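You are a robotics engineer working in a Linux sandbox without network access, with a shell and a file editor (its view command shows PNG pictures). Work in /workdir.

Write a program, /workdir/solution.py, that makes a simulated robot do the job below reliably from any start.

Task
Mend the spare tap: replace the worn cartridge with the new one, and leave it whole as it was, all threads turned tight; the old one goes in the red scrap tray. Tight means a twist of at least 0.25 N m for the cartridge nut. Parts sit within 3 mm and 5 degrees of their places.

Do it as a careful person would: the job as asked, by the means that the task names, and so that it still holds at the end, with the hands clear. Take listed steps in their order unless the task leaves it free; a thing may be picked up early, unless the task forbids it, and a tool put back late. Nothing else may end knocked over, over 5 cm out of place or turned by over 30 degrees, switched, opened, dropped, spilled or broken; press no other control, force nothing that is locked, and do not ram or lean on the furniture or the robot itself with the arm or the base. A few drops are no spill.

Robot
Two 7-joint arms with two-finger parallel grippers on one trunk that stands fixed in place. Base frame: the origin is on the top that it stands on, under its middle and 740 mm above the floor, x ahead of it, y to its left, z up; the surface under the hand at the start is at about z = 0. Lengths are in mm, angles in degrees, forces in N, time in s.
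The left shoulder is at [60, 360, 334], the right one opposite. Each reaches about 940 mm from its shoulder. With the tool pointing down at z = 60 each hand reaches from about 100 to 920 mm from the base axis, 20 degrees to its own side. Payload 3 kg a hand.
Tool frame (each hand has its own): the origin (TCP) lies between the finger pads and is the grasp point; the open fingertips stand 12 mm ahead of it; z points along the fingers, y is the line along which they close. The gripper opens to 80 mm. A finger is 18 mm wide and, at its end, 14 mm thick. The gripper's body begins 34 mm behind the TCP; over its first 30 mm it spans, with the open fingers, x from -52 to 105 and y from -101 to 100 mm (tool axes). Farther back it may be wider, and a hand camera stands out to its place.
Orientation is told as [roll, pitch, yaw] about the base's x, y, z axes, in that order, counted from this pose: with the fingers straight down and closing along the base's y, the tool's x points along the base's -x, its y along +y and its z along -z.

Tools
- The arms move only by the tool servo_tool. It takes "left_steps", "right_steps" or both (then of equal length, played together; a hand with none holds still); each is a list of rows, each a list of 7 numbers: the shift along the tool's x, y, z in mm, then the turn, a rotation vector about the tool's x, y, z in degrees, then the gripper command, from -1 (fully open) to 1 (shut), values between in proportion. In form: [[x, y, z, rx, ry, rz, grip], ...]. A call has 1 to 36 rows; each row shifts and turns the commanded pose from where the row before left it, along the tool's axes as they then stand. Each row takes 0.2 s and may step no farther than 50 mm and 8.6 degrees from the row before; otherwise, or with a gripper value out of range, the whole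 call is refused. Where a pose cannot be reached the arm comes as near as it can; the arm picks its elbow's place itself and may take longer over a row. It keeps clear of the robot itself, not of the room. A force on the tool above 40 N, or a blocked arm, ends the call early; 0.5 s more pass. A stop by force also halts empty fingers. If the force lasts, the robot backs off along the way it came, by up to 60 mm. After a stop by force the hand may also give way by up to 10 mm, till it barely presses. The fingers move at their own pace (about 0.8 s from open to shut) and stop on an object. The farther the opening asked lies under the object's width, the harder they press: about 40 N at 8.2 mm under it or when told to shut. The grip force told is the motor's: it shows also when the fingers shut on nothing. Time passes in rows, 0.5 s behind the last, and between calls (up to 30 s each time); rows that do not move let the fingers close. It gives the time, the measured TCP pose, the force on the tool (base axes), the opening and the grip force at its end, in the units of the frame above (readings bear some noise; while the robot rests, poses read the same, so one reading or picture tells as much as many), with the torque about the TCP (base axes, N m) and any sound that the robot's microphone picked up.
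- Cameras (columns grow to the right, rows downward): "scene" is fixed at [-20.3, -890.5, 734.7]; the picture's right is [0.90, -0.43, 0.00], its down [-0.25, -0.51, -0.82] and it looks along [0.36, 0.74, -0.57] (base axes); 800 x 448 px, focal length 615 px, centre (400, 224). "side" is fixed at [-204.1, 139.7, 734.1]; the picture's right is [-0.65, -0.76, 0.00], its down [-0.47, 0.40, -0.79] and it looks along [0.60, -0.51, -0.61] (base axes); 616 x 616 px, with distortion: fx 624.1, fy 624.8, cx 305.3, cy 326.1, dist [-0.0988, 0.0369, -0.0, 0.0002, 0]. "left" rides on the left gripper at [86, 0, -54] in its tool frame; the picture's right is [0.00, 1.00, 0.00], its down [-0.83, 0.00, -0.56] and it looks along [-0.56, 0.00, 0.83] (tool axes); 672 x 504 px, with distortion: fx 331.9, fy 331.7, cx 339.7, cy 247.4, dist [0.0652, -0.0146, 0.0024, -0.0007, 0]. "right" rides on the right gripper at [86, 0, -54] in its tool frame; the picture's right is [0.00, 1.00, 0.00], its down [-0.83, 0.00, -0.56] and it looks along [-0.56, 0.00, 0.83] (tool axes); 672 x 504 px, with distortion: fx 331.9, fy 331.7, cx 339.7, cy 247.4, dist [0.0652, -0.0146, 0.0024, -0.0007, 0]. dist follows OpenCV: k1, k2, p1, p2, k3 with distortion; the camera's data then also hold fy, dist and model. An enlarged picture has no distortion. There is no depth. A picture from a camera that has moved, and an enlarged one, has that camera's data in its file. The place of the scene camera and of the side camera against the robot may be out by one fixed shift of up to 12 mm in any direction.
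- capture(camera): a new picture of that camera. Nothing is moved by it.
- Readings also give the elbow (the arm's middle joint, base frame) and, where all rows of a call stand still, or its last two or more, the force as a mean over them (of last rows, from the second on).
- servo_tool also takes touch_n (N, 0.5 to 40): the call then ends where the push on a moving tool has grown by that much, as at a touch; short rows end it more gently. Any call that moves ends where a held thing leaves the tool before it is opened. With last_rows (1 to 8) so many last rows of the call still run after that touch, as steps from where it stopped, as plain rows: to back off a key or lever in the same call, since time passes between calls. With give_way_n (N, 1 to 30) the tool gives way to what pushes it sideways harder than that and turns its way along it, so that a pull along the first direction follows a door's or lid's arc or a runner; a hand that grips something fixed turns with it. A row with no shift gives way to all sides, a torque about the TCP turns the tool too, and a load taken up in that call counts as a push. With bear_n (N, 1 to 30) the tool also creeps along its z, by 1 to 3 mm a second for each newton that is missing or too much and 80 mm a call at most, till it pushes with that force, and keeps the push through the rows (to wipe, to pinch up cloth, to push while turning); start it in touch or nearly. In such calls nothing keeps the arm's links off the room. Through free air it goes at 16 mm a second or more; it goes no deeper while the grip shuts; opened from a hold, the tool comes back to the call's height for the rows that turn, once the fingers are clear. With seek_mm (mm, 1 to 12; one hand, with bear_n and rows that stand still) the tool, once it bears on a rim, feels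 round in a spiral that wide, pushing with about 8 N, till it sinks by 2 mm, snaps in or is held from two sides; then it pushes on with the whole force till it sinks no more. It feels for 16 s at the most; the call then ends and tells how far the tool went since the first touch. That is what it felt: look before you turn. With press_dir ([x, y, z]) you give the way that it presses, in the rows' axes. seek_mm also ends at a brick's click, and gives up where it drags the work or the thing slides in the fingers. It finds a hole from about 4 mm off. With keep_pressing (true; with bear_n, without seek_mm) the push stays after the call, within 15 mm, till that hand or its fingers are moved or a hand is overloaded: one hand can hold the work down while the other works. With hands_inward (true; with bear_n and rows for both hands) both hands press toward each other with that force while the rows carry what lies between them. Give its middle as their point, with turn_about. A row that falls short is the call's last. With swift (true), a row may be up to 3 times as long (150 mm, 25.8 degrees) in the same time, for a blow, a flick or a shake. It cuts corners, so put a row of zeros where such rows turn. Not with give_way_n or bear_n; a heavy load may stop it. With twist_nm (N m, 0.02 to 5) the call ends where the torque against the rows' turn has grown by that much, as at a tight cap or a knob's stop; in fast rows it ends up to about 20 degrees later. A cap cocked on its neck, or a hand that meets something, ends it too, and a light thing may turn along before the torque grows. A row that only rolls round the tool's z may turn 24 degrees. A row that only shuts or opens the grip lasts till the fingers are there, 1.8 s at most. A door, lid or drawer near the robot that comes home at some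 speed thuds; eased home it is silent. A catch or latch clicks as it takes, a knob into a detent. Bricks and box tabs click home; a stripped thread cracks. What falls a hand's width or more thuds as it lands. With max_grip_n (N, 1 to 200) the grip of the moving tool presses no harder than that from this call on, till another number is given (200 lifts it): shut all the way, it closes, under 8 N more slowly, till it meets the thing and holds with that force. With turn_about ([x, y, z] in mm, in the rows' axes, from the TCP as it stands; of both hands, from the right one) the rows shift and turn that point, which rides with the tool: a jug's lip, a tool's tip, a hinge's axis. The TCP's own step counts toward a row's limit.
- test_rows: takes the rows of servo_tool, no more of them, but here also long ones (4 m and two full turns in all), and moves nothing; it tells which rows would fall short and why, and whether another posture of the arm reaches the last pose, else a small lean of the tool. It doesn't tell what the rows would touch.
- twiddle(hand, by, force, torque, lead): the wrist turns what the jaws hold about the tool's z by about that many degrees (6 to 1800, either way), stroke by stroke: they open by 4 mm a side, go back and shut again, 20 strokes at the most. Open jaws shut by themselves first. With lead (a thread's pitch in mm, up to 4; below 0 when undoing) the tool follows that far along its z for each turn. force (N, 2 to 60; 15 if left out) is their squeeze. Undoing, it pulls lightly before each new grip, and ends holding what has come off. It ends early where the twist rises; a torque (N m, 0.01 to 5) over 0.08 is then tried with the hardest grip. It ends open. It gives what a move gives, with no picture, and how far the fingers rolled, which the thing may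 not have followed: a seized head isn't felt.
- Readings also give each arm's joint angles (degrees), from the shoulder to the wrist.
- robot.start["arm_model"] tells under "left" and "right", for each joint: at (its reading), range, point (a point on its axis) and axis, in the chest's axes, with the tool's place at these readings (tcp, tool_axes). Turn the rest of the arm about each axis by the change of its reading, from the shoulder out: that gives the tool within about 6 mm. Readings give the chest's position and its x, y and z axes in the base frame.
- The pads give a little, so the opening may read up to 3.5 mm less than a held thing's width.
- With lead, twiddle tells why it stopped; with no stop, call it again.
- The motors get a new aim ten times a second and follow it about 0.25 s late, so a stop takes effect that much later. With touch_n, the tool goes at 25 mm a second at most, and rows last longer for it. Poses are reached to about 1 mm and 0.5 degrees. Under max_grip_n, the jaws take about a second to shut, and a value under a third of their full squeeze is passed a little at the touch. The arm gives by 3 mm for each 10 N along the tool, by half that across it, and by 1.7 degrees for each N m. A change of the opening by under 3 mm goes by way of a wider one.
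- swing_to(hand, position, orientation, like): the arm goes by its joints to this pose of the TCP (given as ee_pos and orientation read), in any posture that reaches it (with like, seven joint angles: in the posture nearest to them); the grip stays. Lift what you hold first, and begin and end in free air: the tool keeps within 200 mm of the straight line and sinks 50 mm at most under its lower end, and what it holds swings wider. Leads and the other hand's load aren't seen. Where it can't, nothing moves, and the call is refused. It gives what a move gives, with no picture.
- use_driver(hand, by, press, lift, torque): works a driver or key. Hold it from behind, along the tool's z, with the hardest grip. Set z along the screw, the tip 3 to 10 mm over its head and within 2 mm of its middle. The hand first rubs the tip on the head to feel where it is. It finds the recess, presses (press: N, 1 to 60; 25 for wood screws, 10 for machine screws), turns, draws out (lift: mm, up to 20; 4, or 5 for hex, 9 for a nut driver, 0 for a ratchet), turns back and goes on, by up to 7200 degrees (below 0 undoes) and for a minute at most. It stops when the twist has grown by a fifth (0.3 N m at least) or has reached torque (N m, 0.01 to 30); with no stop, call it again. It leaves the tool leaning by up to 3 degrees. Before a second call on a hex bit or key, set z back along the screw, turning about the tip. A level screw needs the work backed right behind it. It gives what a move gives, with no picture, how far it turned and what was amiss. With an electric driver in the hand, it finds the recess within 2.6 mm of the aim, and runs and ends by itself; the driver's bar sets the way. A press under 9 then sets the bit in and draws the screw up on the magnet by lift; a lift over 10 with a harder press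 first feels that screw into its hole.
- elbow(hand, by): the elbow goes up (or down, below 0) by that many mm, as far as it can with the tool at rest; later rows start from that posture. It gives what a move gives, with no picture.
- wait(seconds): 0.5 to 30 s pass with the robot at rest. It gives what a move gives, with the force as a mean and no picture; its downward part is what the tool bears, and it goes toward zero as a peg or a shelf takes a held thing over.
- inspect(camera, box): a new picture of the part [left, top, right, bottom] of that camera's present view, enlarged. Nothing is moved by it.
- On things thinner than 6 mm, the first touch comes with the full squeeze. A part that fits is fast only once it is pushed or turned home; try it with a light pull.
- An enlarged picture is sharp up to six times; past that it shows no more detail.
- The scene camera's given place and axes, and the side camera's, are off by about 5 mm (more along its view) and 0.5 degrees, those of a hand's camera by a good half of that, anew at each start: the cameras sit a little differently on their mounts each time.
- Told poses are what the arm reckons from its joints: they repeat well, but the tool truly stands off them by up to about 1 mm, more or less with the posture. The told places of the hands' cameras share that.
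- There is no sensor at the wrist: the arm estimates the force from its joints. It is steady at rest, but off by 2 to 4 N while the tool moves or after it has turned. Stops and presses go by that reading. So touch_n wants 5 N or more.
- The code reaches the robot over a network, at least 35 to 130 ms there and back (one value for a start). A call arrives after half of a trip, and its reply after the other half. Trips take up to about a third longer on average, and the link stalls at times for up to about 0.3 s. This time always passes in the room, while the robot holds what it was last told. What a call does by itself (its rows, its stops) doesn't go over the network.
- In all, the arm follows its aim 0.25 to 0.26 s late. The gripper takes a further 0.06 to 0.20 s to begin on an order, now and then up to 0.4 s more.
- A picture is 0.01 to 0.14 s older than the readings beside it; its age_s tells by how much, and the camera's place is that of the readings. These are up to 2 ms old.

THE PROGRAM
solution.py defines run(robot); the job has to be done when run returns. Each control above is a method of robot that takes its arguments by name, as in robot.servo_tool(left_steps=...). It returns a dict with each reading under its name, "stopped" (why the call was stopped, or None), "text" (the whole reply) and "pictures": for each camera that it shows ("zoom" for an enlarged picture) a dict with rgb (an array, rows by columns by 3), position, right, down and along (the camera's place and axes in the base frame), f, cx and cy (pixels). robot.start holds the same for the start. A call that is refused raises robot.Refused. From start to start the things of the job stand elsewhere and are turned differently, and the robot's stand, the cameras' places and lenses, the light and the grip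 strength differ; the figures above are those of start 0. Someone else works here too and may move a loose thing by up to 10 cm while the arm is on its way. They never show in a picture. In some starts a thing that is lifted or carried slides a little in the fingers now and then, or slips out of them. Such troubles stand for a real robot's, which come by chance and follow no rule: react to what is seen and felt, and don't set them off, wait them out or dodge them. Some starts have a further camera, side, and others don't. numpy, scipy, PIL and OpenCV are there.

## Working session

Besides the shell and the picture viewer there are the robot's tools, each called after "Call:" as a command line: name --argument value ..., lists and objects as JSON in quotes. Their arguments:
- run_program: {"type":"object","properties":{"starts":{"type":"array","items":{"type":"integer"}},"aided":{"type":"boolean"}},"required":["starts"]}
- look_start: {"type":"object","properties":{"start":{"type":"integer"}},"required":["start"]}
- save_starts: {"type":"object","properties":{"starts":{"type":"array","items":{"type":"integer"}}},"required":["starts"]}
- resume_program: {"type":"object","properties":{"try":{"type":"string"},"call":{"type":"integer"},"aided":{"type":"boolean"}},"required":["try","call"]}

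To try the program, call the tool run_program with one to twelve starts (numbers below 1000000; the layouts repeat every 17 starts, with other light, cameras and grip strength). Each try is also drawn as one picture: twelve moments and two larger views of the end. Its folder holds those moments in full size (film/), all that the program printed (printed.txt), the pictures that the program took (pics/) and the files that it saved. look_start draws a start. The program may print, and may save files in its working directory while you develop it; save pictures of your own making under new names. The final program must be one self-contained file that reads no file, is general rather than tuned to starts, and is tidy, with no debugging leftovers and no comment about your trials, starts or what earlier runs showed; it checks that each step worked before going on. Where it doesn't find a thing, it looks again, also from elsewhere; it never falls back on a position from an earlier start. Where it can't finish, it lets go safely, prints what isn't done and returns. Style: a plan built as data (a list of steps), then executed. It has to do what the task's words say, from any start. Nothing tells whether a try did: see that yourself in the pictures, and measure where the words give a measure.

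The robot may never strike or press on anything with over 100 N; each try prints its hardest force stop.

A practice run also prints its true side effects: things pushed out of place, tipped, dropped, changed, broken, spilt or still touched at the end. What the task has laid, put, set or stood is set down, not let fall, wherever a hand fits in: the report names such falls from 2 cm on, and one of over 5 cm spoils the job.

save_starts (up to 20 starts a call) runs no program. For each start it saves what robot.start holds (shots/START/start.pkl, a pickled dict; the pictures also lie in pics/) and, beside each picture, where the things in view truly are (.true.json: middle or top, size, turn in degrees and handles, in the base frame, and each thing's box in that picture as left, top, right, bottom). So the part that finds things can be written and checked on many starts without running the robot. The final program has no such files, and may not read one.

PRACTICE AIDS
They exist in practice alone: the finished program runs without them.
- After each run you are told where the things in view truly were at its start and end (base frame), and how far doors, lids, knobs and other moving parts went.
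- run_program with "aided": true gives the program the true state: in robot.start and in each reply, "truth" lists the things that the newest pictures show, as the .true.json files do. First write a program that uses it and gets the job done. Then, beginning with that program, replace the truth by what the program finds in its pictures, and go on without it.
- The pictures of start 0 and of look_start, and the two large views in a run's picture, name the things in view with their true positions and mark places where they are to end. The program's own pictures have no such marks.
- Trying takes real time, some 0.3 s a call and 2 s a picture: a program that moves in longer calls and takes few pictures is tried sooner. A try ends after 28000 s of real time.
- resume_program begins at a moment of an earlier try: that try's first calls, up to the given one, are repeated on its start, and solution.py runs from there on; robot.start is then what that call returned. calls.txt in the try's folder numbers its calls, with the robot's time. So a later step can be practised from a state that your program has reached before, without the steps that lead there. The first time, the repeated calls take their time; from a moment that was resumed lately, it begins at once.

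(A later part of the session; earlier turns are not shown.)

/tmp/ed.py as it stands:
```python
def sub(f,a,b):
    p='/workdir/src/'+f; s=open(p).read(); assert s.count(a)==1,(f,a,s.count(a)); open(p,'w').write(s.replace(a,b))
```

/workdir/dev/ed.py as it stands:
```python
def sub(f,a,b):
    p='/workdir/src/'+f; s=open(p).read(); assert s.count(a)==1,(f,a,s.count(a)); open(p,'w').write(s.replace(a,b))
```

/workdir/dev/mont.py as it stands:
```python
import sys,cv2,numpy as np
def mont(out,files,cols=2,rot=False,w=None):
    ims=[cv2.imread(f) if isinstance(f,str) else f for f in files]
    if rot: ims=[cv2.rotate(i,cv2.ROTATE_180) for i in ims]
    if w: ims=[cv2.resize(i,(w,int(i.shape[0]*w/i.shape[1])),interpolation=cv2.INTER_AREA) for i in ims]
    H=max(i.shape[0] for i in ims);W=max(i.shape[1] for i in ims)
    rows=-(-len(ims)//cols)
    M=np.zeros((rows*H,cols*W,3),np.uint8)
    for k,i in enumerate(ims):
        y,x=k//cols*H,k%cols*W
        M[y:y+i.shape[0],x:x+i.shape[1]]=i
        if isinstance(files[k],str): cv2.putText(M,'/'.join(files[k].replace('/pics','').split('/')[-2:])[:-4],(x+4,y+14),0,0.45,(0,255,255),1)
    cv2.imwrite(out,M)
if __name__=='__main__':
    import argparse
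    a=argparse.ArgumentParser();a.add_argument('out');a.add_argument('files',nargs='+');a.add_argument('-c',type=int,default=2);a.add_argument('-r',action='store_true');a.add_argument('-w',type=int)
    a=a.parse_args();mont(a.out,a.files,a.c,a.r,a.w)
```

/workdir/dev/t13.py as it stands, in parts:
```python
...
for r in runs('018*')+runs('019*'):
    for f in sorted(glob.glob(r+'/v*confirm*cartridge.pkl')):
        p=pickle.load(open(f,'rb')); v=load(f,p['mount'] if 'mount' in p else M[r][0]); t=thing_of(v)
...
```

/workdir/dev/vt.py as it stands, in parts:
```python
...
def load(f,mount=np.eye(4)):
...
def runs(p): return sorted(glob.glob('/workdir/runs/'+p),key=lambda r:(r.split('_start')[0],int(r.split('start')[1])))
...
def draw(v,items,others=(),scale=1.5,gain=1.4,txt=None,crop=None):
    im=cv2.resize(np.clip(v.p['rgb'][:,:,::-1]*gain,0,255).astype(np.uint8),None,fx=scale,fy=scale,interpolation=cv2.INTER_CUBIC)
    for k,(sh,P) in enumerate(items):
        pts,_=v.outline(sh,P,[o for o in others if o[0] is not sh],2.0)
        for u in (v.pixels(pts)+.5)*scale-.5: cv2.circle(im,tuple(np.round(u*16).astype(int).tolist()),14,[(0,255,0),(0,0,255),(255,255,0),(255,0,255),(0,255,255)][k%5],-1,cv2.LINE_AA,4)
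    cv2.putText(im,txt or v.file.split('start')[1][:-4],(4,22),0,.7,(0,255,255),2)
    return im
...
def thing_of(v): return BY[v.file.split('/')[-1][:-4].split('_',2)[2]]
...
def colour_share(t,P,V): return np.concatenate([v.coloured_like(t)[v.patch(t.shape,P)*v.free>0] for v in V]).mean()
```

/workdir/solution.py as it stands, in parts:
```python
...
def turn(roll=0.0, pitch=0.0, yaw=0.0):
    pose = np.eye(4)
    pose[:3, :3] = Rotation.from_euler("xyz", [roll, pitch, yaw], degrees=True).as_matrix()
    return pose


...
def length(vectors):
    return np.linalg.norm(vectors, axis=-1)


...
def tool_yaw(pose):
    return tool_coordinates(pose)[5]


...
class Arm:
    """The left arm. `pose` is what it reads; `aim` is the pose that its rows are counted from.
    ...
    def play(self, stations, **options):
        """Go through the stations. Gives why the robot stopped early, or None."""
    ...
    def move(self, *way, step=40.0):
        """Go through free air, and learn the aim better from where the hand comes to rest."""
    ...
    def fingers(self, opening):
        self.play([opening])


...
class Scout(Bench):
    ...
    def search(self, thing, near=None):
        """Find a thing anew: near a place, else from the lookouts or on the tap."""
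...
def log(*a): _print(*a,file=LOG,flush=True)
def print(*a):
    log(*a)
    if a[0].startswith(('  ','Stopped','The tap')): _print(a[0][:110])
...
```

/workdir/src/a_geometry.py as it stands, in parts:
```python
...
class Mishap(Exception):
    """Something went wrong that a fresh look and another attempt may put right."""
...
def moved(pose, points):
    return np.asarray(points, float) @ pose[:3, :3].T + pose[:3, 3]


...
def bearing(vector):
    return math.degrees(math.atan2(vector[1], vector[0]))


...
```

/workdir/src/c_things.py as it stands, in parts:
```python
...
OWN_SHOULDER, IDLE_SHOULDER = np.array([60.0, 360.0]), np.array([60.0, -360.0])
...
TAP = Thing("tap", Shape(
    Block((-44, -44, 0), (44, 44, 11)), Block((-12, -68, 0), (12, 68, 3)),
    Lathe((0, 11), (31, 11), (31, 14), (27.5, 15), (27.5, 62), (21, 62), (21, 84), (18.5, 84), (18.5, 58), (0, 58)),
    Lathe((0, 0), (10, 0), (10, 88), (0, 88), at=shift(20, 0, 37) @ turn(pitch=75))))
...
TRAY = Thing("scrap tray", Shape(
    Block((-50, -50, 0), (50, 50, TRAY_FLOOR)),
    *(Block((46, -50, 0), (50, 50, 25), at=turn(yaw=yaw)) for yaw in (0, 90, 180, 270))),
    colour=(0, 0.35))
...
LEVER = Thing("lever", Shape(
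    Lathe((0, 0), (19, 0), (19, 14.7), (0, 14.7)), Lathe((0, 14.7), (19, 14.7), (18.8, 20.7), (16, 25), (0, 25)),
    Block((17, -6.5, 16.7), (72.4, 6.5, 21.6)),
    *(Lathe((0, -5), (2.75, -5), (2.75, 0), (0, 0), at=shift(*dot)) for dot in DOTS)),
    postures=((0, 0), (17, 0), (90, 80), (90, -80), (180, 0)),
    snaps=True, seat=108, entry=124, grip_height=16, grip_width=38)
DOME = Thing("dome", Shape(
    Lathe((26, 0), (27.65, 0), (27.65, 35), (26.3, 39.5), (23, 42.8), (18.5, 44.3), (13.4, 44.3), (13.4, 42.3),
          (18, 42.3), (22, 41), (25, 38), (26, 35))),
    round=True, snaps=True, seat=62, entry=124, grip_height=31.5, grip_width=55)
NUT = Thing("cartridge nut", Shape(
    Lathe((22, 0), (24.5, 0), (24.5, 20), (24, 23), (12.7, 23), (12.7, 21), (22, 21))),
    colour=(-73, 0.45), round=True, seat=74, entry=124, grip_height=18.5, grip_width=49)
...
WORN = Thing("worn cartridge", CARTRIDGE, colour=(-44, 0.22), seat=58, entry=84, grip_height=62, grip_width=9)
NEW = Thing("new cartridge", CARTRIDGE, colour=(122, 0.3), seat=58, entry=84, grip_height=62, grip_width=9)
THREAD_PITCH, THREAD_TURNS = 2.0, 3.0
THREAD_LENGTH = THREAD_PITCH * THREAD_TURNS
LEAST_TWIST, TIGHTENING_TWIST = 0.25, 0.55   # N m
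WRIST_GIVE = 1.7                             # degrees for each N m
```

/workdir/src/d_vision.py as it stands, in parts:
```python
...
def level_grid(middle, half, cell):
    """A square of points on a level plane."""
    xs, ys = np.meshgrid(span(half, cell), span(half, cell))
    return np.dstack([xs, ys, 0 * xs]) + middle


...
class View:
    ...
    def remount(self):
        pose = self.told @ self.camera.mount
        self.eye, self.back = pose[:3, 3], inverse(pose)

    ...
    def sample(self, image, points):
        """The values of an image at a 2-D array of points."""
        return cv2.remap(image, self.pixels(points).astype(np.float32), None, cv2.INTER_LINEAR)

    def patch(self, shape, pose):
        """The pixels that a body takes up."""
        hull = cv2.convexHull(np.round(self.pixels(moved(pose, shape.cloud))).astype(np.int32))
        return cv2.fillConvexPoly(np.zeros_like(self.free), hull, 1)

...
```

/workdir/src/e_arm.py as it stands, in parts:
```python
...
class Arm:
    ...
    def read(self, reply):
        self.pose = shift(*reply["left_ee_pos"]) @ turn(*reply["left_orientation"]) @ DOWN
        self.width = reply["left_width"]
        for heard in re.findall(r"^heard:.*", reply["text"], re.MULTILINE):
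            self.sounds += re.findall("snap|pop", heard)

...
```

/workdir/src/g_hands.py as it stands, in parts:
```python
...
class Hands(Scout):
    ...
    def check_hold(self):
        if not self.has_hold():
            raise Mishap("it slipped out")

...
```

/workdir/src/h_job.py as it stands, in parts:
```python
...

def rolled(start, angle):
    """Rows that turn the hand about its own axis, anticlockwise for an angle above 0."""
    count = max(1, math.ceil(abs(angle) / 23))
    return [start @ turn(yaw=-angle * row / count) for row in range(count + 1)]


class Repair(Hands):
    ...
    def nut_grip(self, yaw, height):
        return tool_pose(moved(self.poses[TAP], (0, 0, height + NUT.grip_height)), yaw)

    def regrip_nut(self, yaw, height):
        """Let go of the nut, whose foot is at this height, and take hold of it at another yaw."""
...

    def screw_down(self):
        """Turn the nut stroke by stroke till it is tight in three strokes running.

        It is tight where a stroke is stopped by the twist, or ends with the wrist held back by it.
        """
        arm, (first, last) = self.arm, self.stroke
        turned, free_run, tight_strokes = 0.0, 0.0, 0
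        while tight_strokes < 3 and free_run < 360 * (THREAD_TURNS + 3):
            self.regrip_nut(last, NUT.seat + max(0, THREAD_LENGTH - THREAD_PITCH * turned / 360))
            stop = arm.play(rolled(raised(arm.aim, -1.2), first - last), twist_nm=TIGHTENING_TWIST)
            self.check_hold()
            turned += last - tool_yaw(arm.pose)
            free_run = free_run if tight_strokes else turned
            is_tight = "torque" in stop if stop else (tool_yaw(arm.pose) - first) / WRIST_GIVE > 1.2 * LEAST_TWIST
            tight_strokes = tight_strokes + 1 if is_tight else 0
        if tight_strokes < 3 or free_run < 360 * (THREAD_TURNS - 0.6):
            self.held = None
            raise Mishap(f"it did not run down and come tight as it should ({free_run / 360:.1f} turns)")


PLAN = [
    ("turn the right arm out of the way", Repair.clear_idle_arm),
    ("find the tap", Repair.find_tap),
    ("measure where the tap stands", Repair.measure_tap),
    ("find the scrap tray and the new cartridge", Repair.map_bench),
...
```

```bash
cd /workdir && grep -n "screw_down put_on_tap\|fingers shut_on" runs/020_start24/log.txt | tail -10 | cut -c1-170; python3 - <<'EOF'
import re
L=[l for l in open('/workdir/runs/020_start24/log.txt')]
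i=[k for k,l in enumerate(L) if 'screw_down put_on_tap' in l][4]
t=re.search(r'clock: ([\d.]+)',L[i-1])[1]; print(t,[l for l in open('/workdir/runs/020_start24/calls.txt') if ' %s s'%t in l])
EOF
cat > dev/exp_tight.py <<'EOF'


def run(robot):
    arm=Arm(robot); arm.opening=0.0
    class R:
        def __getattr__(s,k): return getattr(robot,k)
        def servo_tool(s,**k): s.last=robot.servo_tool(**k); return s.last
    r=arm.robot=R()
    def nut():
        return [o['yaw'] for o in robot.capture(camera='left')['truth'] if o['name']=='cartridge nut']
    def go(angle,per,**k):
        n=max(1,round(abs(angle)/per)); a=arm.aim
        stop=arm.play([a@turn(yaw=-angle*i/n) for i in range(1,n+1)],**k)
        return '(%.1f lag %.1f T%.2f F%d%s)'%(tool_yaw(arm.pose),tool_yaw(arm.pose)-tool_yaw(arm.aim),r.last['left_ft_torque'][2],length(np.array(r.last['left_contact_force'])),' '+stop[28:50] if stop else '')
    print(nut(),go(-60,20),go(-60,20),go(-50,20))
    print('slow',*[go(-5,2.5) for _ in range(10)],nut())
    for per,tw in ((3,.45),(3,.45),(6,.45),(6,.4),(6,.35),(6,2)):
        arm.fingers(61); go(-110-tool_yaw(arm.aim),20); arm.move(arm.aim); arm.fingers(0)
        print(per,tw,go(0,1),go(-36,per,twist_nm=tw),nut())
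    arm.fingers(61); arm.move(arm.aim); print(go(4,1)); arm.fingers(0)
    print('undo',go(0,1),*[go(.35,1) for _ in range(6)],nut(),*[go(.35,1) for _ in range(6)],nut(),*[go(2,1) for _ in range(8)],nut())
EOF
cat src/[a-e]_*.py dev/exp_tight.py > solution.py
```

```text
252:      . fingers shut_on 1  [284.2, -299.6, 95.1] [0.0, -0.3, -54.7] lag [-0.4, -0.1, -0.2] F [-2.0, -2.0, -1.0] Tz -0.13 w 49.0 24.1 ['clock: 350.6']
253:      . screw_down put_on_tap 11 {'twist_nm': 0.55} [284.5, -300.2, 94.5] [-0.1, 0.1, 85.1] lag [-0.1, -0.7, -0.8] F [-2.0, -3.0, 0.0] Tz 0.09 w 49.0 23.6 ['clock: 35
257:      . fingers shut_on 1  [284.3, -299.9, 94.2] [0.0, 0.0, -55.0] lag [-0.3, -0.4, 0.1] F [0.0, 1.0, 2.0] Tz -0.11 w 49.0 23.7 ['clock: 361.5']
258:      . screw_down put_on_tap 11 {'twist_nm': 0.55} [284.3, -299.1, 93.0] [0.0, 0.2, 95.5] lag [-0.3, 0.4, -1.1] F [0.0, 1.0, 0.0] Tz -0.07 w 48.5 23.0 ['clock: 365.8
262:      . fingers shut_on 1  [284.2, -299.4, 93.2] [0.0, -0.1, -55.0] lag [-0.4, 0.1, 0.2] F [1.0, -4.0, -0.0] Tz 0.01 w 49.0 24.2 ['clock: 372.2']
263:      . screw_down put_on_tap 11 {'twist_nm': 0.55} [284.5, -299.1, 92.5] [0.0, -0.2, -103.9] lag [-0.1, 0.4, -0.5] F [-3.0, 1.0, 0.0] Tz 0.08 w 48.8 23.2 ['clock: 37
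267:      . fingers shut_on 1  [284.0, -299.6, 92.8] [0.1, -0.2, -55.0] lag [-0.6, -0.1, -0.2] F [-3.0, 2.0, -0.0] Tz -0.11 w 48.2 24.2 ['clock: 378.6']
268:      . screw_down put_on_tap 11 {'twist_nm': 0.55} [284.4, -300.1, 91.3] [0.0, -0.4, -61.5] lag [-0.2, -0.6, -1.7] F [1.0, -4.0, -1.0] Tz 0.29 w 48.6 24.1 ['clock: 3
287:      . fingers shut_on 1  [450.4, -253.6, 30.9] [-0.2, 0.0, -15.1] lag [0.4, -0.1, -0.6] F [-1.0, 2.0, 0.0] Tz -0.09 w 54.3 24.0 ['clock: 398.0']
315:      . fingers shut_on 1  [225.4, -163.3, 16.0] [0.0, -0.2, -64.8] lag [0.4, 0.2, -0.0] F [1.0, -2.0, 1.0] Tz -0.01 w 37.7 23.6 ['clock: 436.4']
361.5 ['229 361.5 s servo_tool\n']
```

Call:
resume_program --try "runs/020_start24" --call 229 --aided true

```text
start 24: the program crashed; ended at 364 s after 4 calls; force stops 0; side effects: tp nut is still touched; picture: runs/021_start24/film.png
truly, at the start (base frame, mm): new cartridge middle [123.0, -158.0, 33.0], turned -46.0 degrees; tap dome middle [285.0, -300.0, 84.0], turned -90.0 degrees; spare tap lever middle [313.0, -300.0, 121.0], turned -90.0 degrees; red scrap tray top [368.0, -181.0, 4.0], turned 35.0 degrees; teal baby t-shirt middle [489.0, 48.0, 25.0], its own corners (two of the hem, then the upper outer ends) [[540.0, 108.0, 6.0], [534.0, 83.0, 5.0], [573.0, 30.0, 9.0], [473.0, 86.0, 10.0]], the middle of its top edge [441.0, 42.0, 9.0], 29% lying open; leaflet middle [609.0, -333.0, 133.0], turned -88.0 degrees; scrap tray middle [368.0, -181.0, 13.0], turned -145.0 degrees; pink baby bottle middle [440.0, -651.0, 53.0], turned -105.0 degrees; laundry tray middle [405.0, 45.0, 18.0], turned -90.0 degrees; blue baby bottle middle [350.0, -651.0, 53.0], turned -80.0 degrees; orange baby t-shirt middle [315.0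, 59.0, 23.0], its own corners (two of the hem, then the upper outer ends) [[318.0, 44.0, 9.0], [325.0, 62.0, 5.0], [257.0, 119.0, 5.0], [395.0, 64.0, 5.0]], the middle of its top edge [303.0, -41.0, 6.0], 29% lying open; yellow baby bottle middle [260.0, -651.0, 53.0], turned -70.0 degrees
truly, at the end (base frame, mm): new cartridge middle [284.0, -300.0, 91.0], turned -90.0 degrees; cartridge nut middle [285.0, -300.0, 86.0], turned -26.0 degrees; tap dome middle [451.0, -254.0, 22.0], turned -60.0 degrees; spare tap lever middle [235.0, -139.0, 13.0], turned -20.0 degrees; worn cartridge middle [369.0, -181.0, 37.0], turned -90.0 degrees; red scrap tray top [368.0, -181.0, 4.0], turned 35.0 degrees; scrap tray middle [368.0, -181.0, 13.0], turned -145.0 degrees; leaflet middle [609.0, -333.0, 133.0], turned -88.0 degrees; yellow baby bottle middle [260.0, -651.0, 53.0], turned -70.0 degrees; blue baby bottle middle [350.0, -651.0, 53.0], turned -80.0 degrees; orange baby t-shirt middle [315.0, 59.0, 23.0], its own corners (two of the hem, then the upper outer ends) [[318.0, 44.0, 9.0], [325.0, 62.0, 5.0], [257.0, 119.0, 5.0], [395.0, 64.0, 5.0]], the middle of its top edge [303.0, -41.0, 6.0], 29% lying open; laundry tray middle [405.0, 45.0, 18.0], turned -90.0 degrees; pink baby bottle middle [440.0, -651.0, 53.0], turned -105.0 degrees; teal baby t-shirt middle [489.0, 48.0, 25.0], its own corners (two of the hem, then the upper outer ends) [[540.0, 108.0, 6.0], [534.0, 83.0, 5.0], [573.0, 30.0, 9.0], [473.0, 86.0, 10.0]], the middle of its top edge [441.0, 42.0, 9.0], 29% lying open
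Traceback (most recent call last):
  File "solution.py", line 835, in run
    print(nut(),go(-60,20),go(-60,20),go(-50,20))
                                      ~~^^^^^^^^
  File "solution.py", line 833, in go
    stop=arm.play([a@turn(yaw=-angle*i/n) for i in range(1,n+1)],**k)
  File "solution.py", line 698, in play
    reply = self.robot.servo_tool(left_steps=rows, **options)
  File "solution.py", line 827, in servo_tool
    def servo_tool(s,**k): s.last=robot.servo_tool(**k); return s.last
                                  ~~~~~~~~~~~~~~~~^^^^^
Refused: row 1 steps farther than a row can; nothing moved
```

```bash
cd /workdir && sed -i 's/go(-50,20)/go(-54,18)/' dev/exp_tight.py && cat src/[a-e]_*.py dev/exp_tight.py > solution.py
```

```text
(no output)
```

Call:
resume_program --try "runs/020_start24" --call 229 --aided true

```text
start 24: the program ran to its end; ended at 443 s after 85 calls; force stops 0; side effects: tp nut is still touched; picture: runs/022_start24/film.png
truly, at the start (base frame, mm): new cartridge middle [123.0, -158.0, 33.0], turned -46.0 degrees; tap dome middle [285.0, -300.0, 84.0], turned -90.0 degrees; spare tap lever middle [313.0, -300.0, 121.0], turned -90.0 degrees; red scrap tray top [368.0, -181.0, 4.0], turned 35.0 degrees; teal baby t-shirt middle [489.0, 48.0, 25.0], its own corners (two of the hem, then the upper outer ends) [[540.0, 108.0, 6.0], [534.0, 83.0, 5.0], [573.0, 30.0, 9.0], [473.0, 86.0, 10.0]], the middle of its top edge [441.0, 42.0, 9.0], 29% lying open; leaflet middle [609.0, -333.0, 133.0], turned -88.0 degrees; scrap tray middle [368.0, -181.0, 13.0], turned -145.0 degrees; pink baby bottle middle [440.0, -651.0, 53.0], turned -105.0 degrees; laundry tray middle [405.0, 45.0, 18.0], turned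 -90.0 degrees; blue baby bottle middle [350.0, -651.0, 53.0], turned -80.0 degrees; orange baby t-shirt middle [315.0, 59.0, 23.0], its own corners (two of the hem, then the upper outer ends) [[318.0, 44.0, 9.0], [325.0, 62.0, 5.0], [257.0, 119.0, 5.0], [395.0, 64.0, 5.0]], the middle of its top edge [303.0, -41.0, 6.0], 29% lying open; yellow baby bottle middle [260.0, -651.0, 53.0], turned -70.0 degrees
truly, at the end (base frame, mm): new cartridge middle [284.0, -300.0, 91.0], turned -90.0 degrees; cartridge nut middle [285.0, -300.0, 85.0], turned -118.0 degrees; tap dome middle [451.0, -254.0, 22.0], turned -60.0 degrees; spare tap lever middle [235.0, -139.0, 13.0], turned -20.0 degrees; worn cartridge middle [369.0, -181.0, 37.0], turned -90.0 degrees; red scrap tray top [368.0, -181.0, 4.0], turned 35.0 degrees; scrap tray middle [368.0, -181.0, 13.0], turned -145.0 degrees; leaflet middle [609.0, -333.0, 133.0], turned -88.0 degrees; yellow baby bottle middle [260.0, -651.0, 53.0], turned -70.0 degrees; blue baby bottle middle [350.0, -651.0, 53.0], turned -80.0 degrees; orange baby t-shirt middle [315.0, 59.0, 23.0], its own corners (two of the hem, then the upper outer ends) [[318.0, 44.0, 9.0], [325.0, 62.0, 5.0], [257.0, 119.0, 5.0], [395.0, 64.0, 5.0]], the middle of its top edge [303.0, -41.0, 6.0], 29% lying open; laundry tray middle [405.0, 45.0, 18.0], turned -90.0 degrees; pink baby bottle middle [440.0, -651.0, 53.0], turned -105.0 degrees; teal baby t-shirt middle [489.0, 48.0, 25.0], its own corners (two of the hem, then the upper outer ends) [[540.0, 108.0, 6.0], [534.0, 83.0, 5.0], [573.0, 30.0, 9.0], [473.0, 86.0, 10.0]], the middle of its top edge [441.0, 42.0, 9.0], 29% lying open
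[94.0] (-114.7 lag 0.3 T0.24 F1) (-175.1 lag -0.1 T0.32 F6) (-229.0 lag -0.0 T0.22 F4)
slow (-234.1 lag -0.1 T0.27 F3) (-238.9 lag 0.1 T0.15 F3) (-243.9 lag 0.1 T0.30 F4) (-249.0 lag 0.0 T0.14 F2) (-253.9 lag 0.1 T0.34 F3) (-258.9 lag 0.1 T0.21 F3) (-263.5 lag 0.5 T0.34 F2) (-268.7 lag 0.3 T0.36 F1) (-273.1 lag 0.9 T0.51 F1) (-277.9 lag 1.1 T0.78 F3) [-118.0]
3 0.45 (-110.0 lag 0.0 T0.35 F1) (-120.8 lag 0.0 T-0.01 F1 : the torque grew by t) [-118.0]
3 0.45 (-109.7 lag 0.0 T0.37 F1) (-144.7 lag 1.0 T0.43 F1) [-119.0]
6 0.45 (-110.1 lag -0.1 T0.20 F1) (-145.0 lag 1.0 T0.52 F3) [-119.0]
6 0.4 (-110.0 lag -0.0 T0.23 F1) (-145.2 lag 0.8 T0.69 F3) [-119.0]
6 0.35 (-110.0 lag 0.0 T0.08 F1) (-120.9 lag 0.0 T-0.05 F2 : the torque grew by t) [-119.0]
6 2 (-109.9 lag 0.0 T-0.62 F1) (-144.8 lag 1.1 T0.79 F2) [-120.0]
(-141.7 lag 0.2 T0.19 F0)
undo (-141.8 lag 0.1 T-0.11 F1) (-141.8 lag -0.2 T-0.21 F1) (-141.7 lag -0.5 T0.20 F1) (-141.4 lag -0.5 T0.07 F1) (-140.9 lag -0.4 T-0.35 F1) (-140.7 lag -0.5 T-0.22 F1) (-140.3 lag -0.5 T-0.32 F2) [-119.0] (-139.9 lag -0.4 T-0.17 F2) (-139.6 lag -0.5 T0.02 F2) (-139.2 lag -0.4 T-0.40 F1) (-139.0 lag -0.6 T-0.22 F1) (-138.6 lag -0.5 T-0.04 F2) (-138.2 lag -0.5 T-0.03 F6) [-119.0] (-136.6 lag -0.9 T-0.25 F2) (-134.2 lag -0.5 T-0.16 F4) (-132.1 lag -0.4 T-0.06 F4) (-130.1 lag -0.4 T-0.08 F2) (-128.2 lag -0.5 T-0.11 F2) (-126.0 lag -0.3 T-0.13 F1) (-123.9 lag -0.2 T-0.01 F1) (-122.0 lag -0.3 T-0.02 F2) [-118.0]
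```

```bash
cd /workdir && cat > /tmp/e1.py <<'EOF'
exec(open('/workdir/dev/ed.py').read())
s=open('/workdir/src/h_job.py').read()
a=s.index('    def screw_down'); b=s.index('\n\nPLAN')
s=s[:a]+'''    def screw_down(self):
        """Run the nut down, then turn it slowly till it proves tight three times running.

        It is tight where the twist stops a turn, or holds the wrist back at its end.
        """
        arm, (first, last) = self.arm, self.stroke
        yaw, turned, proofs = first, 0.0, 0
        while proofs < 3 and turned < 360 * (THREAD_TURNS + 2.5):
            height = NUT.seat + max(0, THREAD_LENGTH - THREAD_PITCH * turned / 360)
            if yaw < first + 15:
                self.regrip_nut(last, height)
                yaw = last
            free_run = 360 * (THREAD_TURNS - 0.1) - turned
            angle = min(max(free_run, 30), yaw - first)
            rows = rolled(self.nut_grip(yaw, height - 0.7), -angle, 23 if free_run > 30 else 5)
            stop = arm.play(rows, twist_nm=TIGHTENING_TWIST)
            self.check_hold()
            lag = tool_yaw(arm.pose) - (yaw - angle)
            is_tight = "torque" in stop if stop else lag / WRIST_GIVE > 1.2 * LEAST_TWIST
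            yaw, turned, proofs = first if stop else yaw - angle, turned + angle - lag, proofs + 1 if is_tight else 0
        if proofs < 3 or turned < 360 * (THREAD_TURNS - 0.3):
            self.held = None
            raise Mishap(f"it did not run down and come tight as it should ({turned / 360:.1f} turns)")
'''+s[b:]
open('/workdir/src/h_job.py','w').write(s)
sub('h_job.py','def rolled(start, angle):','def rolled(start, angle, step=23):')
sub('h_job.py','abs(angle) / 23','abs(angle) / step')
EOF
python3 /tmp/e1.py; for s in 17 19 20 21 22 23 24 25 28 30 31 32; do echo -n "$s: "; grep "   still" runs/020_start$s/log.txt | awk '{k=$2 $3; sub(/True|False/,"",k); a[k]=a[k]" "$NF} END{for(k in a) printf "%s%s | ",substr(k,1,4),a[k]; print ""}' | sed 's/0\././g'; done; grep -B3 -A1 "not seen in its place" runs/020_start{17,19,20}/log.txt | grep "picture\|tray\|not seen" | cut -c15-120; ls runs/020_start{19,20}/*bench*
```

```text
17: cart .90 .89 .04 | newc .67 .66 .67 .68 .68 | worn .67 .68 .72 .70 .78 | dome .84 .78 .78 .80 .85 | leve .64 .56 .50 .52 .53 .49 .60 | 
19: cart .88 .88 .88 | newc .57 .55 .54 .53 .54 | worn .65 .63 .63 .66 .77 | dome .33 .38 .35 .36 .35 | leve .40 .50 .49 .49 .48 .51 .50 | 
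20: cart .87 .87 .87 | newc .59 .73 .71 .73 .73 | worn .77 .77 .77 .71 .80 | dome .59 .62 .60 .59 .59 | leve .61 .52 .39 .37 .41 .43 .60 | 
21: cart .82 .82 .81 | newc .62 .63 .62 .69 .67 | worn .62 .63 .59 .62 .75 | dome .73 .72 .72 .74 .75 | leve .54 .51 .50 .52 .50 .53 .57 | 
22: cart .90 .88 .88 | newc .69 .72 .71 .71 .68 | worn .72 .75 .76 .76 .76 | dome .87 .89 .89 .88 .71 | leve .62 .62 .59 .61 .61 .52 .51 | 
23: cart .87 | newc .64 .74 .73 .73 | dome .85 .84 | leve .49 .47 .51 | 
24: cart .85 .86 .83 | newc .71 .72 .72 .69 .71 | worn .67 .68 .72 .67 .79 | dome .70 .71 .69 .75 .73 | leve .59 .48 .51 .50 .52 .63 .72 | 
25: cart .87 .87 .86 | newc .58 .52 .67 .69 .67 | worn .69 .70 .69 .71 .78 | dome .70 .70 .71 .72 .70 | leve .52 .55 .56 .51 .53 .49 .56 | 
28: cart .85 .87 .86 | newc .68 .74 .73 .75 .75 | worn .74 .76 .80 .77 .79 | dome .76 .77 .75 .76 .83 | leve .57 .54 .56 .54 .54 .51 .52 | 
30: newc .58 .56 .52 | dome .62 | leve .50 .53 | 
31: cart .87 .87 .87 | newc .73 .70 .70 .69 .72 | worn .64 .60 .70 .70 .79 | dome .65 .69 .66 .70 .63 | leve .54 .52 .53 .54 .53 .52 .57 | 
32: cart .89 .88 .89 | newc .70 .73 .74 .75 .76 | worn .68 .68 .69 .70 .79 | dome .74 .61 .67 .69 .62 | leve .62 .48 .55 .53 .58 .58 .62 | 
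17/log.txt:  cartridge nut: it is not seen in its place
19/log.txt-   tray [420.0, -56.0, 0.0] yaw 20.0 tilt 0.0
19/log.txt:  lever: it is not seen in its place
19/log.txt:  dome: it is not seen in its place
19/log.txt:  dome: it is not seen in its place
19/log.txt:  dome: it is not seen in its place
19/log.txt:  dome: it is not seen in its place
19/log.txt:  dome: it is not seen in its place
20/log.txt-   tray [406.0, -180.0, 0.0] yaw 5.0 tilt 0.0
20/log.txt:  lever: it is not seen in its place
20/log.txt:  lever: it is not seen in its place
20/log.txt:  lever: it is not seen in its place
20/log.txt-   picture 60 bench [([405.0, -179.0, 37.0], -93.0, 0)]
20/log.txt-   tray None
20/log.txt:  scrap tray: it is not seen in its place
runs/020_start19/v016_bench.pkl
runs/020_start19/v020_bench.pkl
runs/020_start19/v027_bench.pkl
runs/020_start19/v034_bench.pkl
runs/020_start19/v041_bench.pkl
runs/020_start19/v048_bench.pkl
runs/020_start19/v055_bench.pkl
runs/020_start19/v062_bench.pkl
runs/020_start19/v066_bench.pkl
runs/020_start20/v019_bench.pkl
runs/020_start20/v023_bench.pkl
runs/020_start20/v027_bench.pkl
runs/020_start20/v031_bench.pkl
runs/020_start20/v038_bench.pkl
runs/020_start20/v045_bench.pkl
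runs/020_start20/v052_bench.pkl
runs/020_start20/v056_bench.pkl
runs/020_start20/v060_bench.pkl
```

```bash
cd /workdir && cat >> dev/vt.py <<'EOF'
ALL={t.name:t for t in (TAP,TRAY,LEVER,DOME,NUT,WORN,NEW)}
def ld(f):
    f=glob.glob(f if f.startswith('/') else '/workdir/runs/'+f)[0]
    v=load(f,pickle.load(open(f,'rb'))['mount']); v.poses={ALL[k]:P for k,P in v.p['poses'].items()}; return v
def lds(pat): return [ld(f) for f in sorted(glob.glob('/workdir/runs/'+pat))]
EOF
cat > /tmp/v.py <<'EOF'
exec(open('/workdir/dev/vt.py').read())
ims=[]
for f in ('020_start19/v027*','020_start20/v031*','020_start20/v060*','020_start23/v04[0-9]_confirm*'):
    v=ld(f); ims.append(draw(v,[(t.shape,P) for t,P in v.poses.items() if t is TRAY or 'confirm' in f and t is WORN],scale=1.2,gain=1.1))
mont('/workdir/my/b1.png',ims,2,w=800)
EOF
python3 /tmp/v.py
```

```text
(no output)
```

View /workdir/my/b1.png

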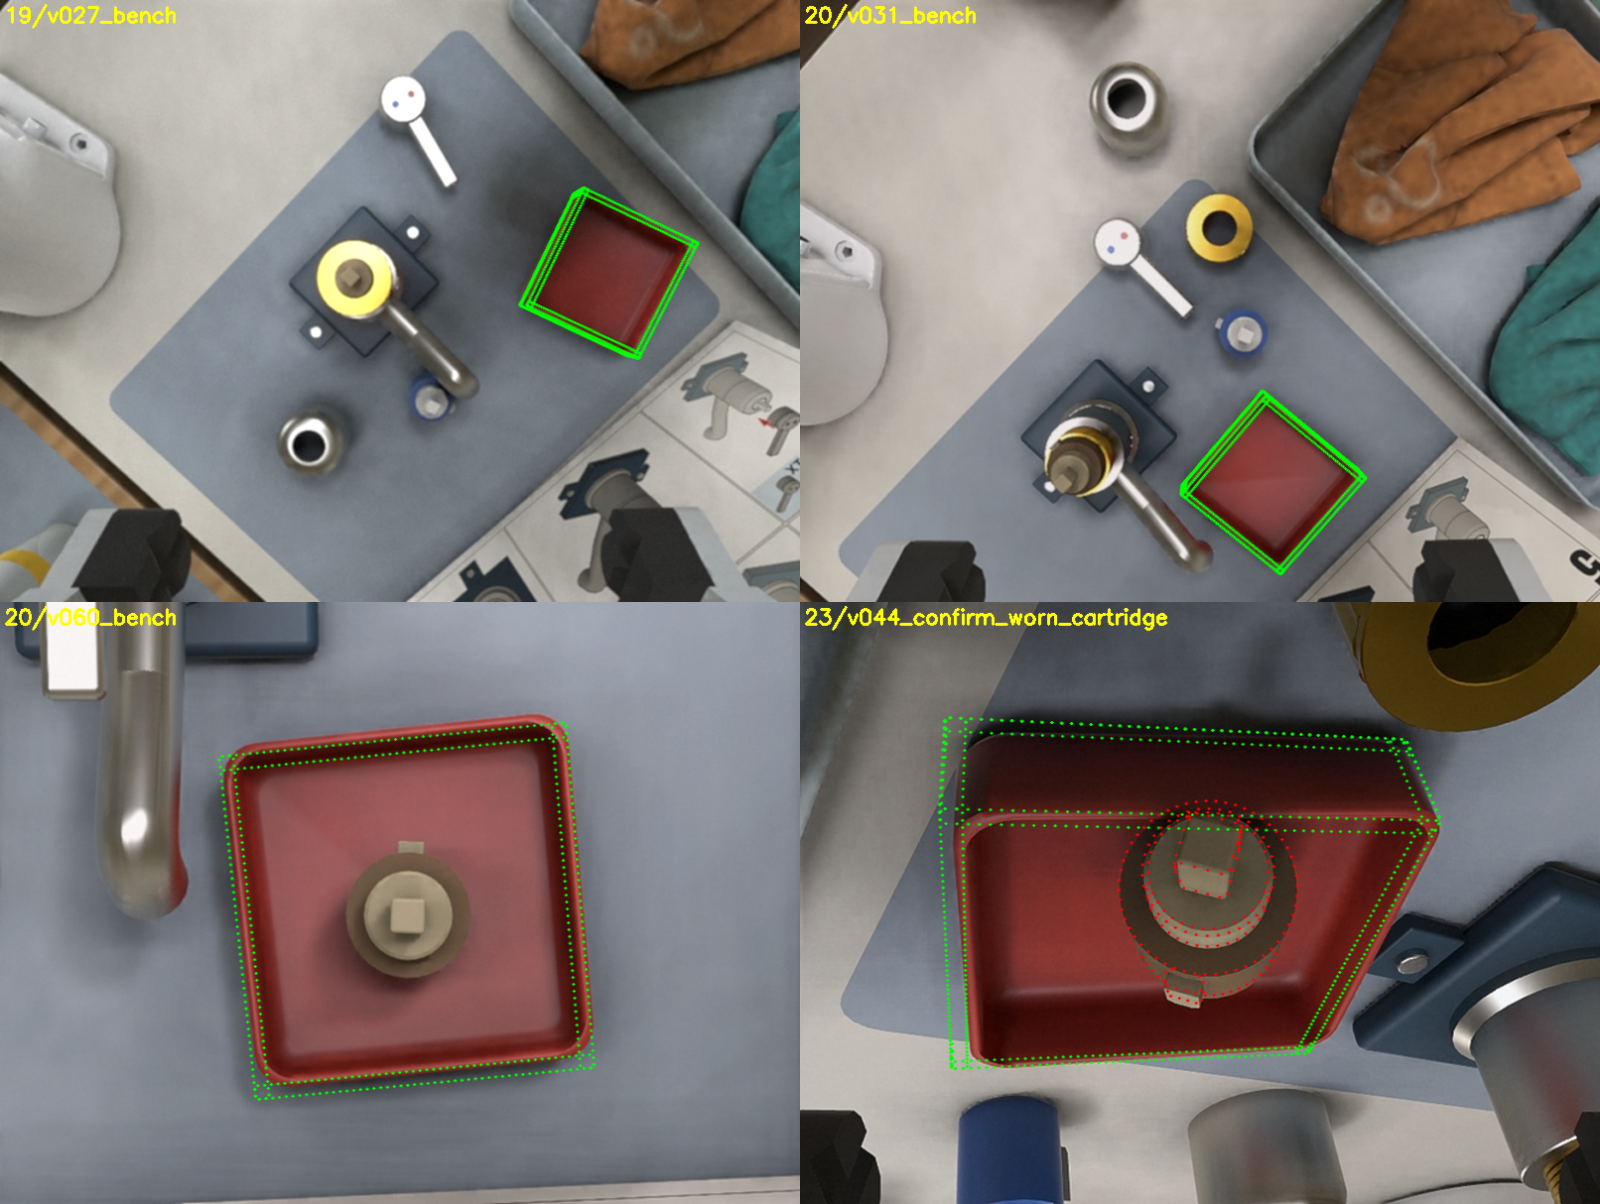

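```bash
cd /workdir && sed -n '160,192p' runs/020_start23/log.txt | cut -c1-190; cat > dev/t14.py <<'EOF'
exec(open('/workdir/dev/vt.py').read())
import collections
R=collections.defaultdict(list)
for r in runs(sys.argv[1]):
    for f in sorted(glob.glob(r+'/v*confirm*')+glob.glob(r+'/v*hold*')):
        v=ld(f); t=thing_of(v); P=v.tool@v.p['hold'] if 'hold' in f else v.poses[t]
        m=v.patch(t.shape,P)*v.free>0; c=np.median((v.chroma-v.camera.cast)[m],axis=0)
        R[t.name].append((round(float(colour_share(t,P,[v])),2),f.split('start')[1][:7],round(bearing(c)),round(float(length(c)),2)))
for k,x in R.items(): x.sort(); print(k,len(x),x[:22:3] if 'worn' in k else x[:4],x[len(x)//2])
EOF
python3 dev/t14.py '020*'
```

```text
   still cartridge nut True 0.87
      . move go_to_first 14  [284.8, -198.9, 191.0] [0.0, -0.1, -90.0] lag [-19.7, 25.3, -171.1] F [-3.0, -2.0, 1.0] Tz -0.13 w 79.6 0.0 ['clock: 264.5']
   picture 29 confirm worn cartridge [([283.0, -200.0, 91.0], -90.0, 0)]
   locate worn cartridge OK [285.0, -200.0, 58.0] yaw 3.9 tilt 0.0 share 0.80 ev 123 0.6s
      . fingers grasp 1  [284.9, -198.9, 191.0] [0.0, -0.1, -90.0] lag [0.2, 0.4, 0.9] F [-3.0, -2.0, 0.0] Tz -0.12 w 28.5 0.1 ['clock: 266.7']
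      . move grasp 2  [284.9, -199.7, 170.9] [0.0, 0.0, -86.2] lag [0.2, -0.4, -19.2] F [-4.0, -1.0, -1.0] Tz -0.12 w 28.5 0.0 ['clock: 267.7']
      . feel grasp 13 {'touch_n': 9} [285.5, -199.4, 120.4] [0.0, 0.0, -86.2] lag [0.5, 0.6, -49.7] F [1.0, -1.0, 2.0] Tz 0.22 w 28.5 0.2 ['clock: 270.9']
      . fingers shut_on 1  [285.5, -199.4, 120.3] [0.0, 0.0, -86.2] lag [0.5, 0.6, 0.3] F [1.0, -1.0, 3.0] Tz 0.18 w 8.5 31.7 ['clock: 272.2']
      . move pick_up 5  [285.6, -199.7, 163.9] [0.0, 0.0, -86.2] lag [0.6, 0.3, 43.9] F [-0.0, -2.0, 0.0] Tz -0.07 w 8.5 31.6 ['clock: 273.9']
      . move go_to_first 9  [284.2, -56.6, 106.2] [-0.1, 0.0, -86.3] lag [-0.8, 143.4, -57.8] F [2.0, 0.0, 0.0] Tz -0.05 w 0.0 25.0 ['clock: 276.9', 'stopped in row 9 (left hand): the held t
  worn cartridge: stopped in row 9 (left hand): the held thing left the tool; the commanded pose is now the measured one
      . recover persist 3  [284.2, -56.6, 106.3] [0.0, -0.1, -86.3] lag [0.0, 0.0, 0.1] F [1.0, 0.0, 0.0] Tz -0.05 w 0.0 24.7 ['clock: 278.2']
      . move recover 7  [284.2, -56.5, 174.9] [-0.1, -0.1, -86.3] lag [0.0, 0.1, 68.7] F [-1.0, -0.0, 1.0] Tz -0.09 w 0.0 24.9 ['clock: 280.2']
      . fingers recover 1  [284.1, -56.7, 174.9] [-0.1, -0.1, -86.3] lag [-0.1, -0.2, -0.0] F [-0.0, -0.0, 1.0] Tz -0.09 w 79.6 0.1 ['clock: 281.7']
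      . move view_from 15  [284.2, -56.6, 90.3] [0.1, 0.1, -26.3] lag [-0.0, -0.1, -84.6] F [4.0, 2.0, 1.0] Tz 0.16 w 79.6 0.2 ['clock: 285.5']
   picture 30 examine worn cartridge [([318.0, -46.0, 34.0], -66.0, 66)]
      . move view_from 23  [284.0, -56.4, 90.6] [-0.2, 0.3, -126.3] lag [-0.1, 0.2, 0.5] F [-1.0, -0.0, 2.0] Tz -0.12 w 79.6 0.0 ['clock: 291.1']
   picture 31 examine worn cartridge [([318.0, -46.0, 34.0], -66.0, 66)]
      . move view_from 23  [284.5, -56.2, 90.6] [0.0, -0.1, 133.4] lag [0.4, 0.3, 0.4] F [-1.0, -2.0, 1.0] Tz -0.14 w 79.6 0.0 ['clock: 296.6']
   picture 32 examine worn cartridge [([318.0, -46.0, 34.0], -66.0, 66)]
   locate worn cartridge OK [295.0, -63.9, 19.7] yaw -12.7 tilt 65.9 share 0.85 ev 412 8.6s
    found worn cartridge [295.0, -63.9, 19.7] yaw -12.7 tilt 65.9
      . move go_to_first 19  [352.6, -13.0, 111.4] [9.1, -15.5, -151.0] lag [68.4, 43.6, 21.2] F [-3.0, -1.0, 1.0] Tz -0.09 w 79.6 0.1 ['clock: 310.4']
   picture 33 confirm worn cartridge [([318.0, -46.0, 34.0], -66.0, 66)]
   locate worn cartridge NO [294.3, -63.7, 19.7] yaw -13.2 tilt 65.9 share 0.79 ev 102 0.5s
  worn cartridge: it is not where it was expected
      . recover persist 3  [352.5, -13.1, 111.5] [9.1, -15.5, -151.0] lag [0.2, -0.2, -0.1] F [-2.0, -1.0, 1.0] Tz -0.13 w 79.6 0.0 ['clock: 312.3']
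      . move recover 6  [358.5, -2.5, 175.8] [9.1, -15.5, -151.0] lag [6.2, 10.4, 64.2] F [-3.0, -0.0, 0.0] Tz -0.04 w 79.6 0.0 ['clock: 314.1']
      . fingers recover 1  [358.4, -2.6, 175.5] [9.1, -15.5, -151.0] lag [-0.1, -0.2, 0.3] F [-2.0, -1.0, 2.0] Tz -0.06 w 79.6 0.1 ['clock: 315.0']
      . move view_from 28  [358.8, -2.3, 89.5] [-0.2, 0.0, -30.2] lag [0.3, 0.1, -85.7] F [2.0, 1.0, -1.0] Tz 0.24 w 79.6 0.0 ['clock: 321.4']
   picture 34 examine worn cartridge [([318.0, -46.0, 34.0], -66.0, 66)]
      . move view_from 23  [358.4, -2.4, 89.8] [0.0, 0.1, -129.7] lag [-0.1, 0.2, -0.1] F [-1.0, -2.0, 2.0] Tz -0.08 w 79.6 0.0 ['clock: 327.0']
   picture 35 examine worn cartridge [([318.0, -46.0, 34.0], -66.0, 66)]
lever 66 [(0.88, '32/v018', -7, 0.02), (0.94, '19/v017', 20, 0.03), (0.96, '20/v021', 68, 0.06), (0.97, '20/v020', 80, 0.08)] (0.98, '25/v058', 37, 0.03)
dome 66 [(0.9, '24/v022', 64, 0.05), (0.96, '20/v055', 81, 0.07), (0.97, '21/v021', 41, 0.03), (0.97, '21/v043', 69, 0.04)] (1.0, '19/v025', 77, 0.04)
cartridge nut 68 [(0.0, '25/v037', 112, 0.17), (0.51, '22/v025', -69, 0.48), (0.51, '22/v039', -64, 0.49), (0.52, '20/v028', -70, 0.54)] (0.78, '31/v037', -76, 1.07)
worn cartridge 46 [(0.06, '23/v044', -42, 0.12), (0.06, '23/v099', -42, 0.12), (0.06, '23/v165', -43, 0.12), (0.07, '23/v055', -42, 0.12), (0.07, '23/v143', -42, 0.12), (0.18, '28/v029', -46, 0.2), (0.24, '21/v031', -36, 0.21), (0.25, '22/v031', -37, 0.21)] (0.27, '25/v029', -44, 0.2)
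new cartridge 33 [(0.28, '21/v035', 91, 0.06), (0.29, '24/v035', 93, 0.03), (0.3, '19/v047', 88, 0.05), (0.3, '22/v035', 92, 0.08)] (0.48, '17/v035', 110, 0.26)
```

```bash
cd /workdir && cat > dev/t15.py <<'EOF'
exec(open('/workdir/dev/vt.py').read())
for r in runs(sys.argv[1]):
    out=[]
    for f in sorted(glob.glob(r+'/v*bench*')+glob.glob(r+'/v*hold_worn*')):
        v=ld(f); m=v.patch(TRAY.shape,v.poses[TRAY])*v.free>0
        if WORN in v.poses: m&=v.patch(WORN.shape,v.poses[WORN])==0
        if 'hold' in f: m&=v.patch(WORN.shape,v.tool@v.p['hold'])==0
        c=(v.chroma-v.camera.cast)[m]; out.append('%.2f/%d'%(np.percentile(c[:,0],25),bearing(np.median(c,axis=0))))
    print(r[-7:],*out)
EOF
python3 dev/t15.py '020*'; cat > /tmp/v.py <<'EOF'
exec(open('/workdir/dev/vt.py').read())
ims=[]
for r in ('020_start30','019_start16','020_start17','020_start32'):
    V=lds(r+'/v00[0-7]*survey*'); l=lds(r+'/v*confirm_cartridge_nut*')[0]
    for v in V: v.camera.mount=l.camera.mount; v.remount()
    g=level_grid((280,-150,0),400,1.0); g=np.dstack([280-(g[...,1]+150),-150-(g[...,0]-280),g[...,2]])
    im=np.ascontiguousarray(V[1].sample(V[1].p['rgb'][:,:,::-1].copy(),g)); px=lambda q:(int(400-q[1]-150),int(400-q[0]+280))
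    for q in np.load('/workdir/runs/'+r+'/clutter.npy')[::2]: cv2.circle(im,px(q),1,(int(min(255,max(0,q[2]*2))),0,int(max(0,255-q[2]*2))),-1)
    for t,P in l.poses.items():
        for q in moved(P,t.shape.cloud)[::3]: cv2.circle(im,px(q),1,(0,255,0),-1)
    cv2.circle(im,px(IDLE_SHOULDER),215,(255,255,0),1); cv2.circle(im,px(OWN_SHOULDER),320,(255,255,0),1); cv2.circle(im,px(OWN_SHOULDER),740,(255,255,0),1);cv2.line(im,px((110,500)),px((110,-900)),(255,255,0)); cv2.circle(im,px((0,0)),90,(0,255,255),1); cv2.circle(im,px(IDLE_SHOULDER),130,(0,255,255),1)
    ims.append(im)
mont('/workdir/my/b2.png',ims,2,w=760)
EOF
python3 /tmp/v.py
```

```text
start17 0.46/12 0.58/7 0.62/6 0.59/7 0.51/4 0.48/10 0.46/11 0.53/9 0.44/12 0.41/15
start19 0.57/2 0.58/3 0.59/2 0.61/2 0.60/1 0.53/2 0.53/1 0.51/1 0.51/5 0.45/8
start20 0.55/14 0.56/12 0.54/12 0.53/13 0.54/9 0.49/13 0.51/13 0.51/13 0.49/13 0.40/21
start21 0.43/12 0.57/7 0.56/6 0.53/7 0.70/1 0.47/8 0.55/8 0.52/8 0.56/7 0.49/12
start22 0.55/9 0.43/11 0.43/11 0.46/10 0.44/7 0.40/12 0.39/12 0.40/10 0.39/11 0.43/15
start23 0.60/6 0.55/7 0.55/7 0.52/8
start24 0.68/3 0.68/3 0.65/4 0.66/3 0.56/1 0.58/5 0.57/6 0.49/8 0.58/5 0.52/8
start25 0.62/4 0.65/4 0.65/3 0.63/2 0.51/1 0.57/3 0.56/3 0.57/3 0.59/5 0.49/9
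start28 0.54/6 0.48/7 0.48/7 0.49/7 0.29/2 0.43/7 0.43/7 0.42/8 0.42/8 0.41/12
start30 0.51/12 0.54/11 0.51/11
start31 0.58/2 0.55/1 0.54/1 0.58/2 0.67/0 0.51/3 0.52/3 0.48/1 0.50/3 0.43/7
start32 0.66/2 0.65/2 0.61/3 0.58/4 0.55/0 0.51/5 0.46/6 0.49/5 0.54/6 0.47/8
```

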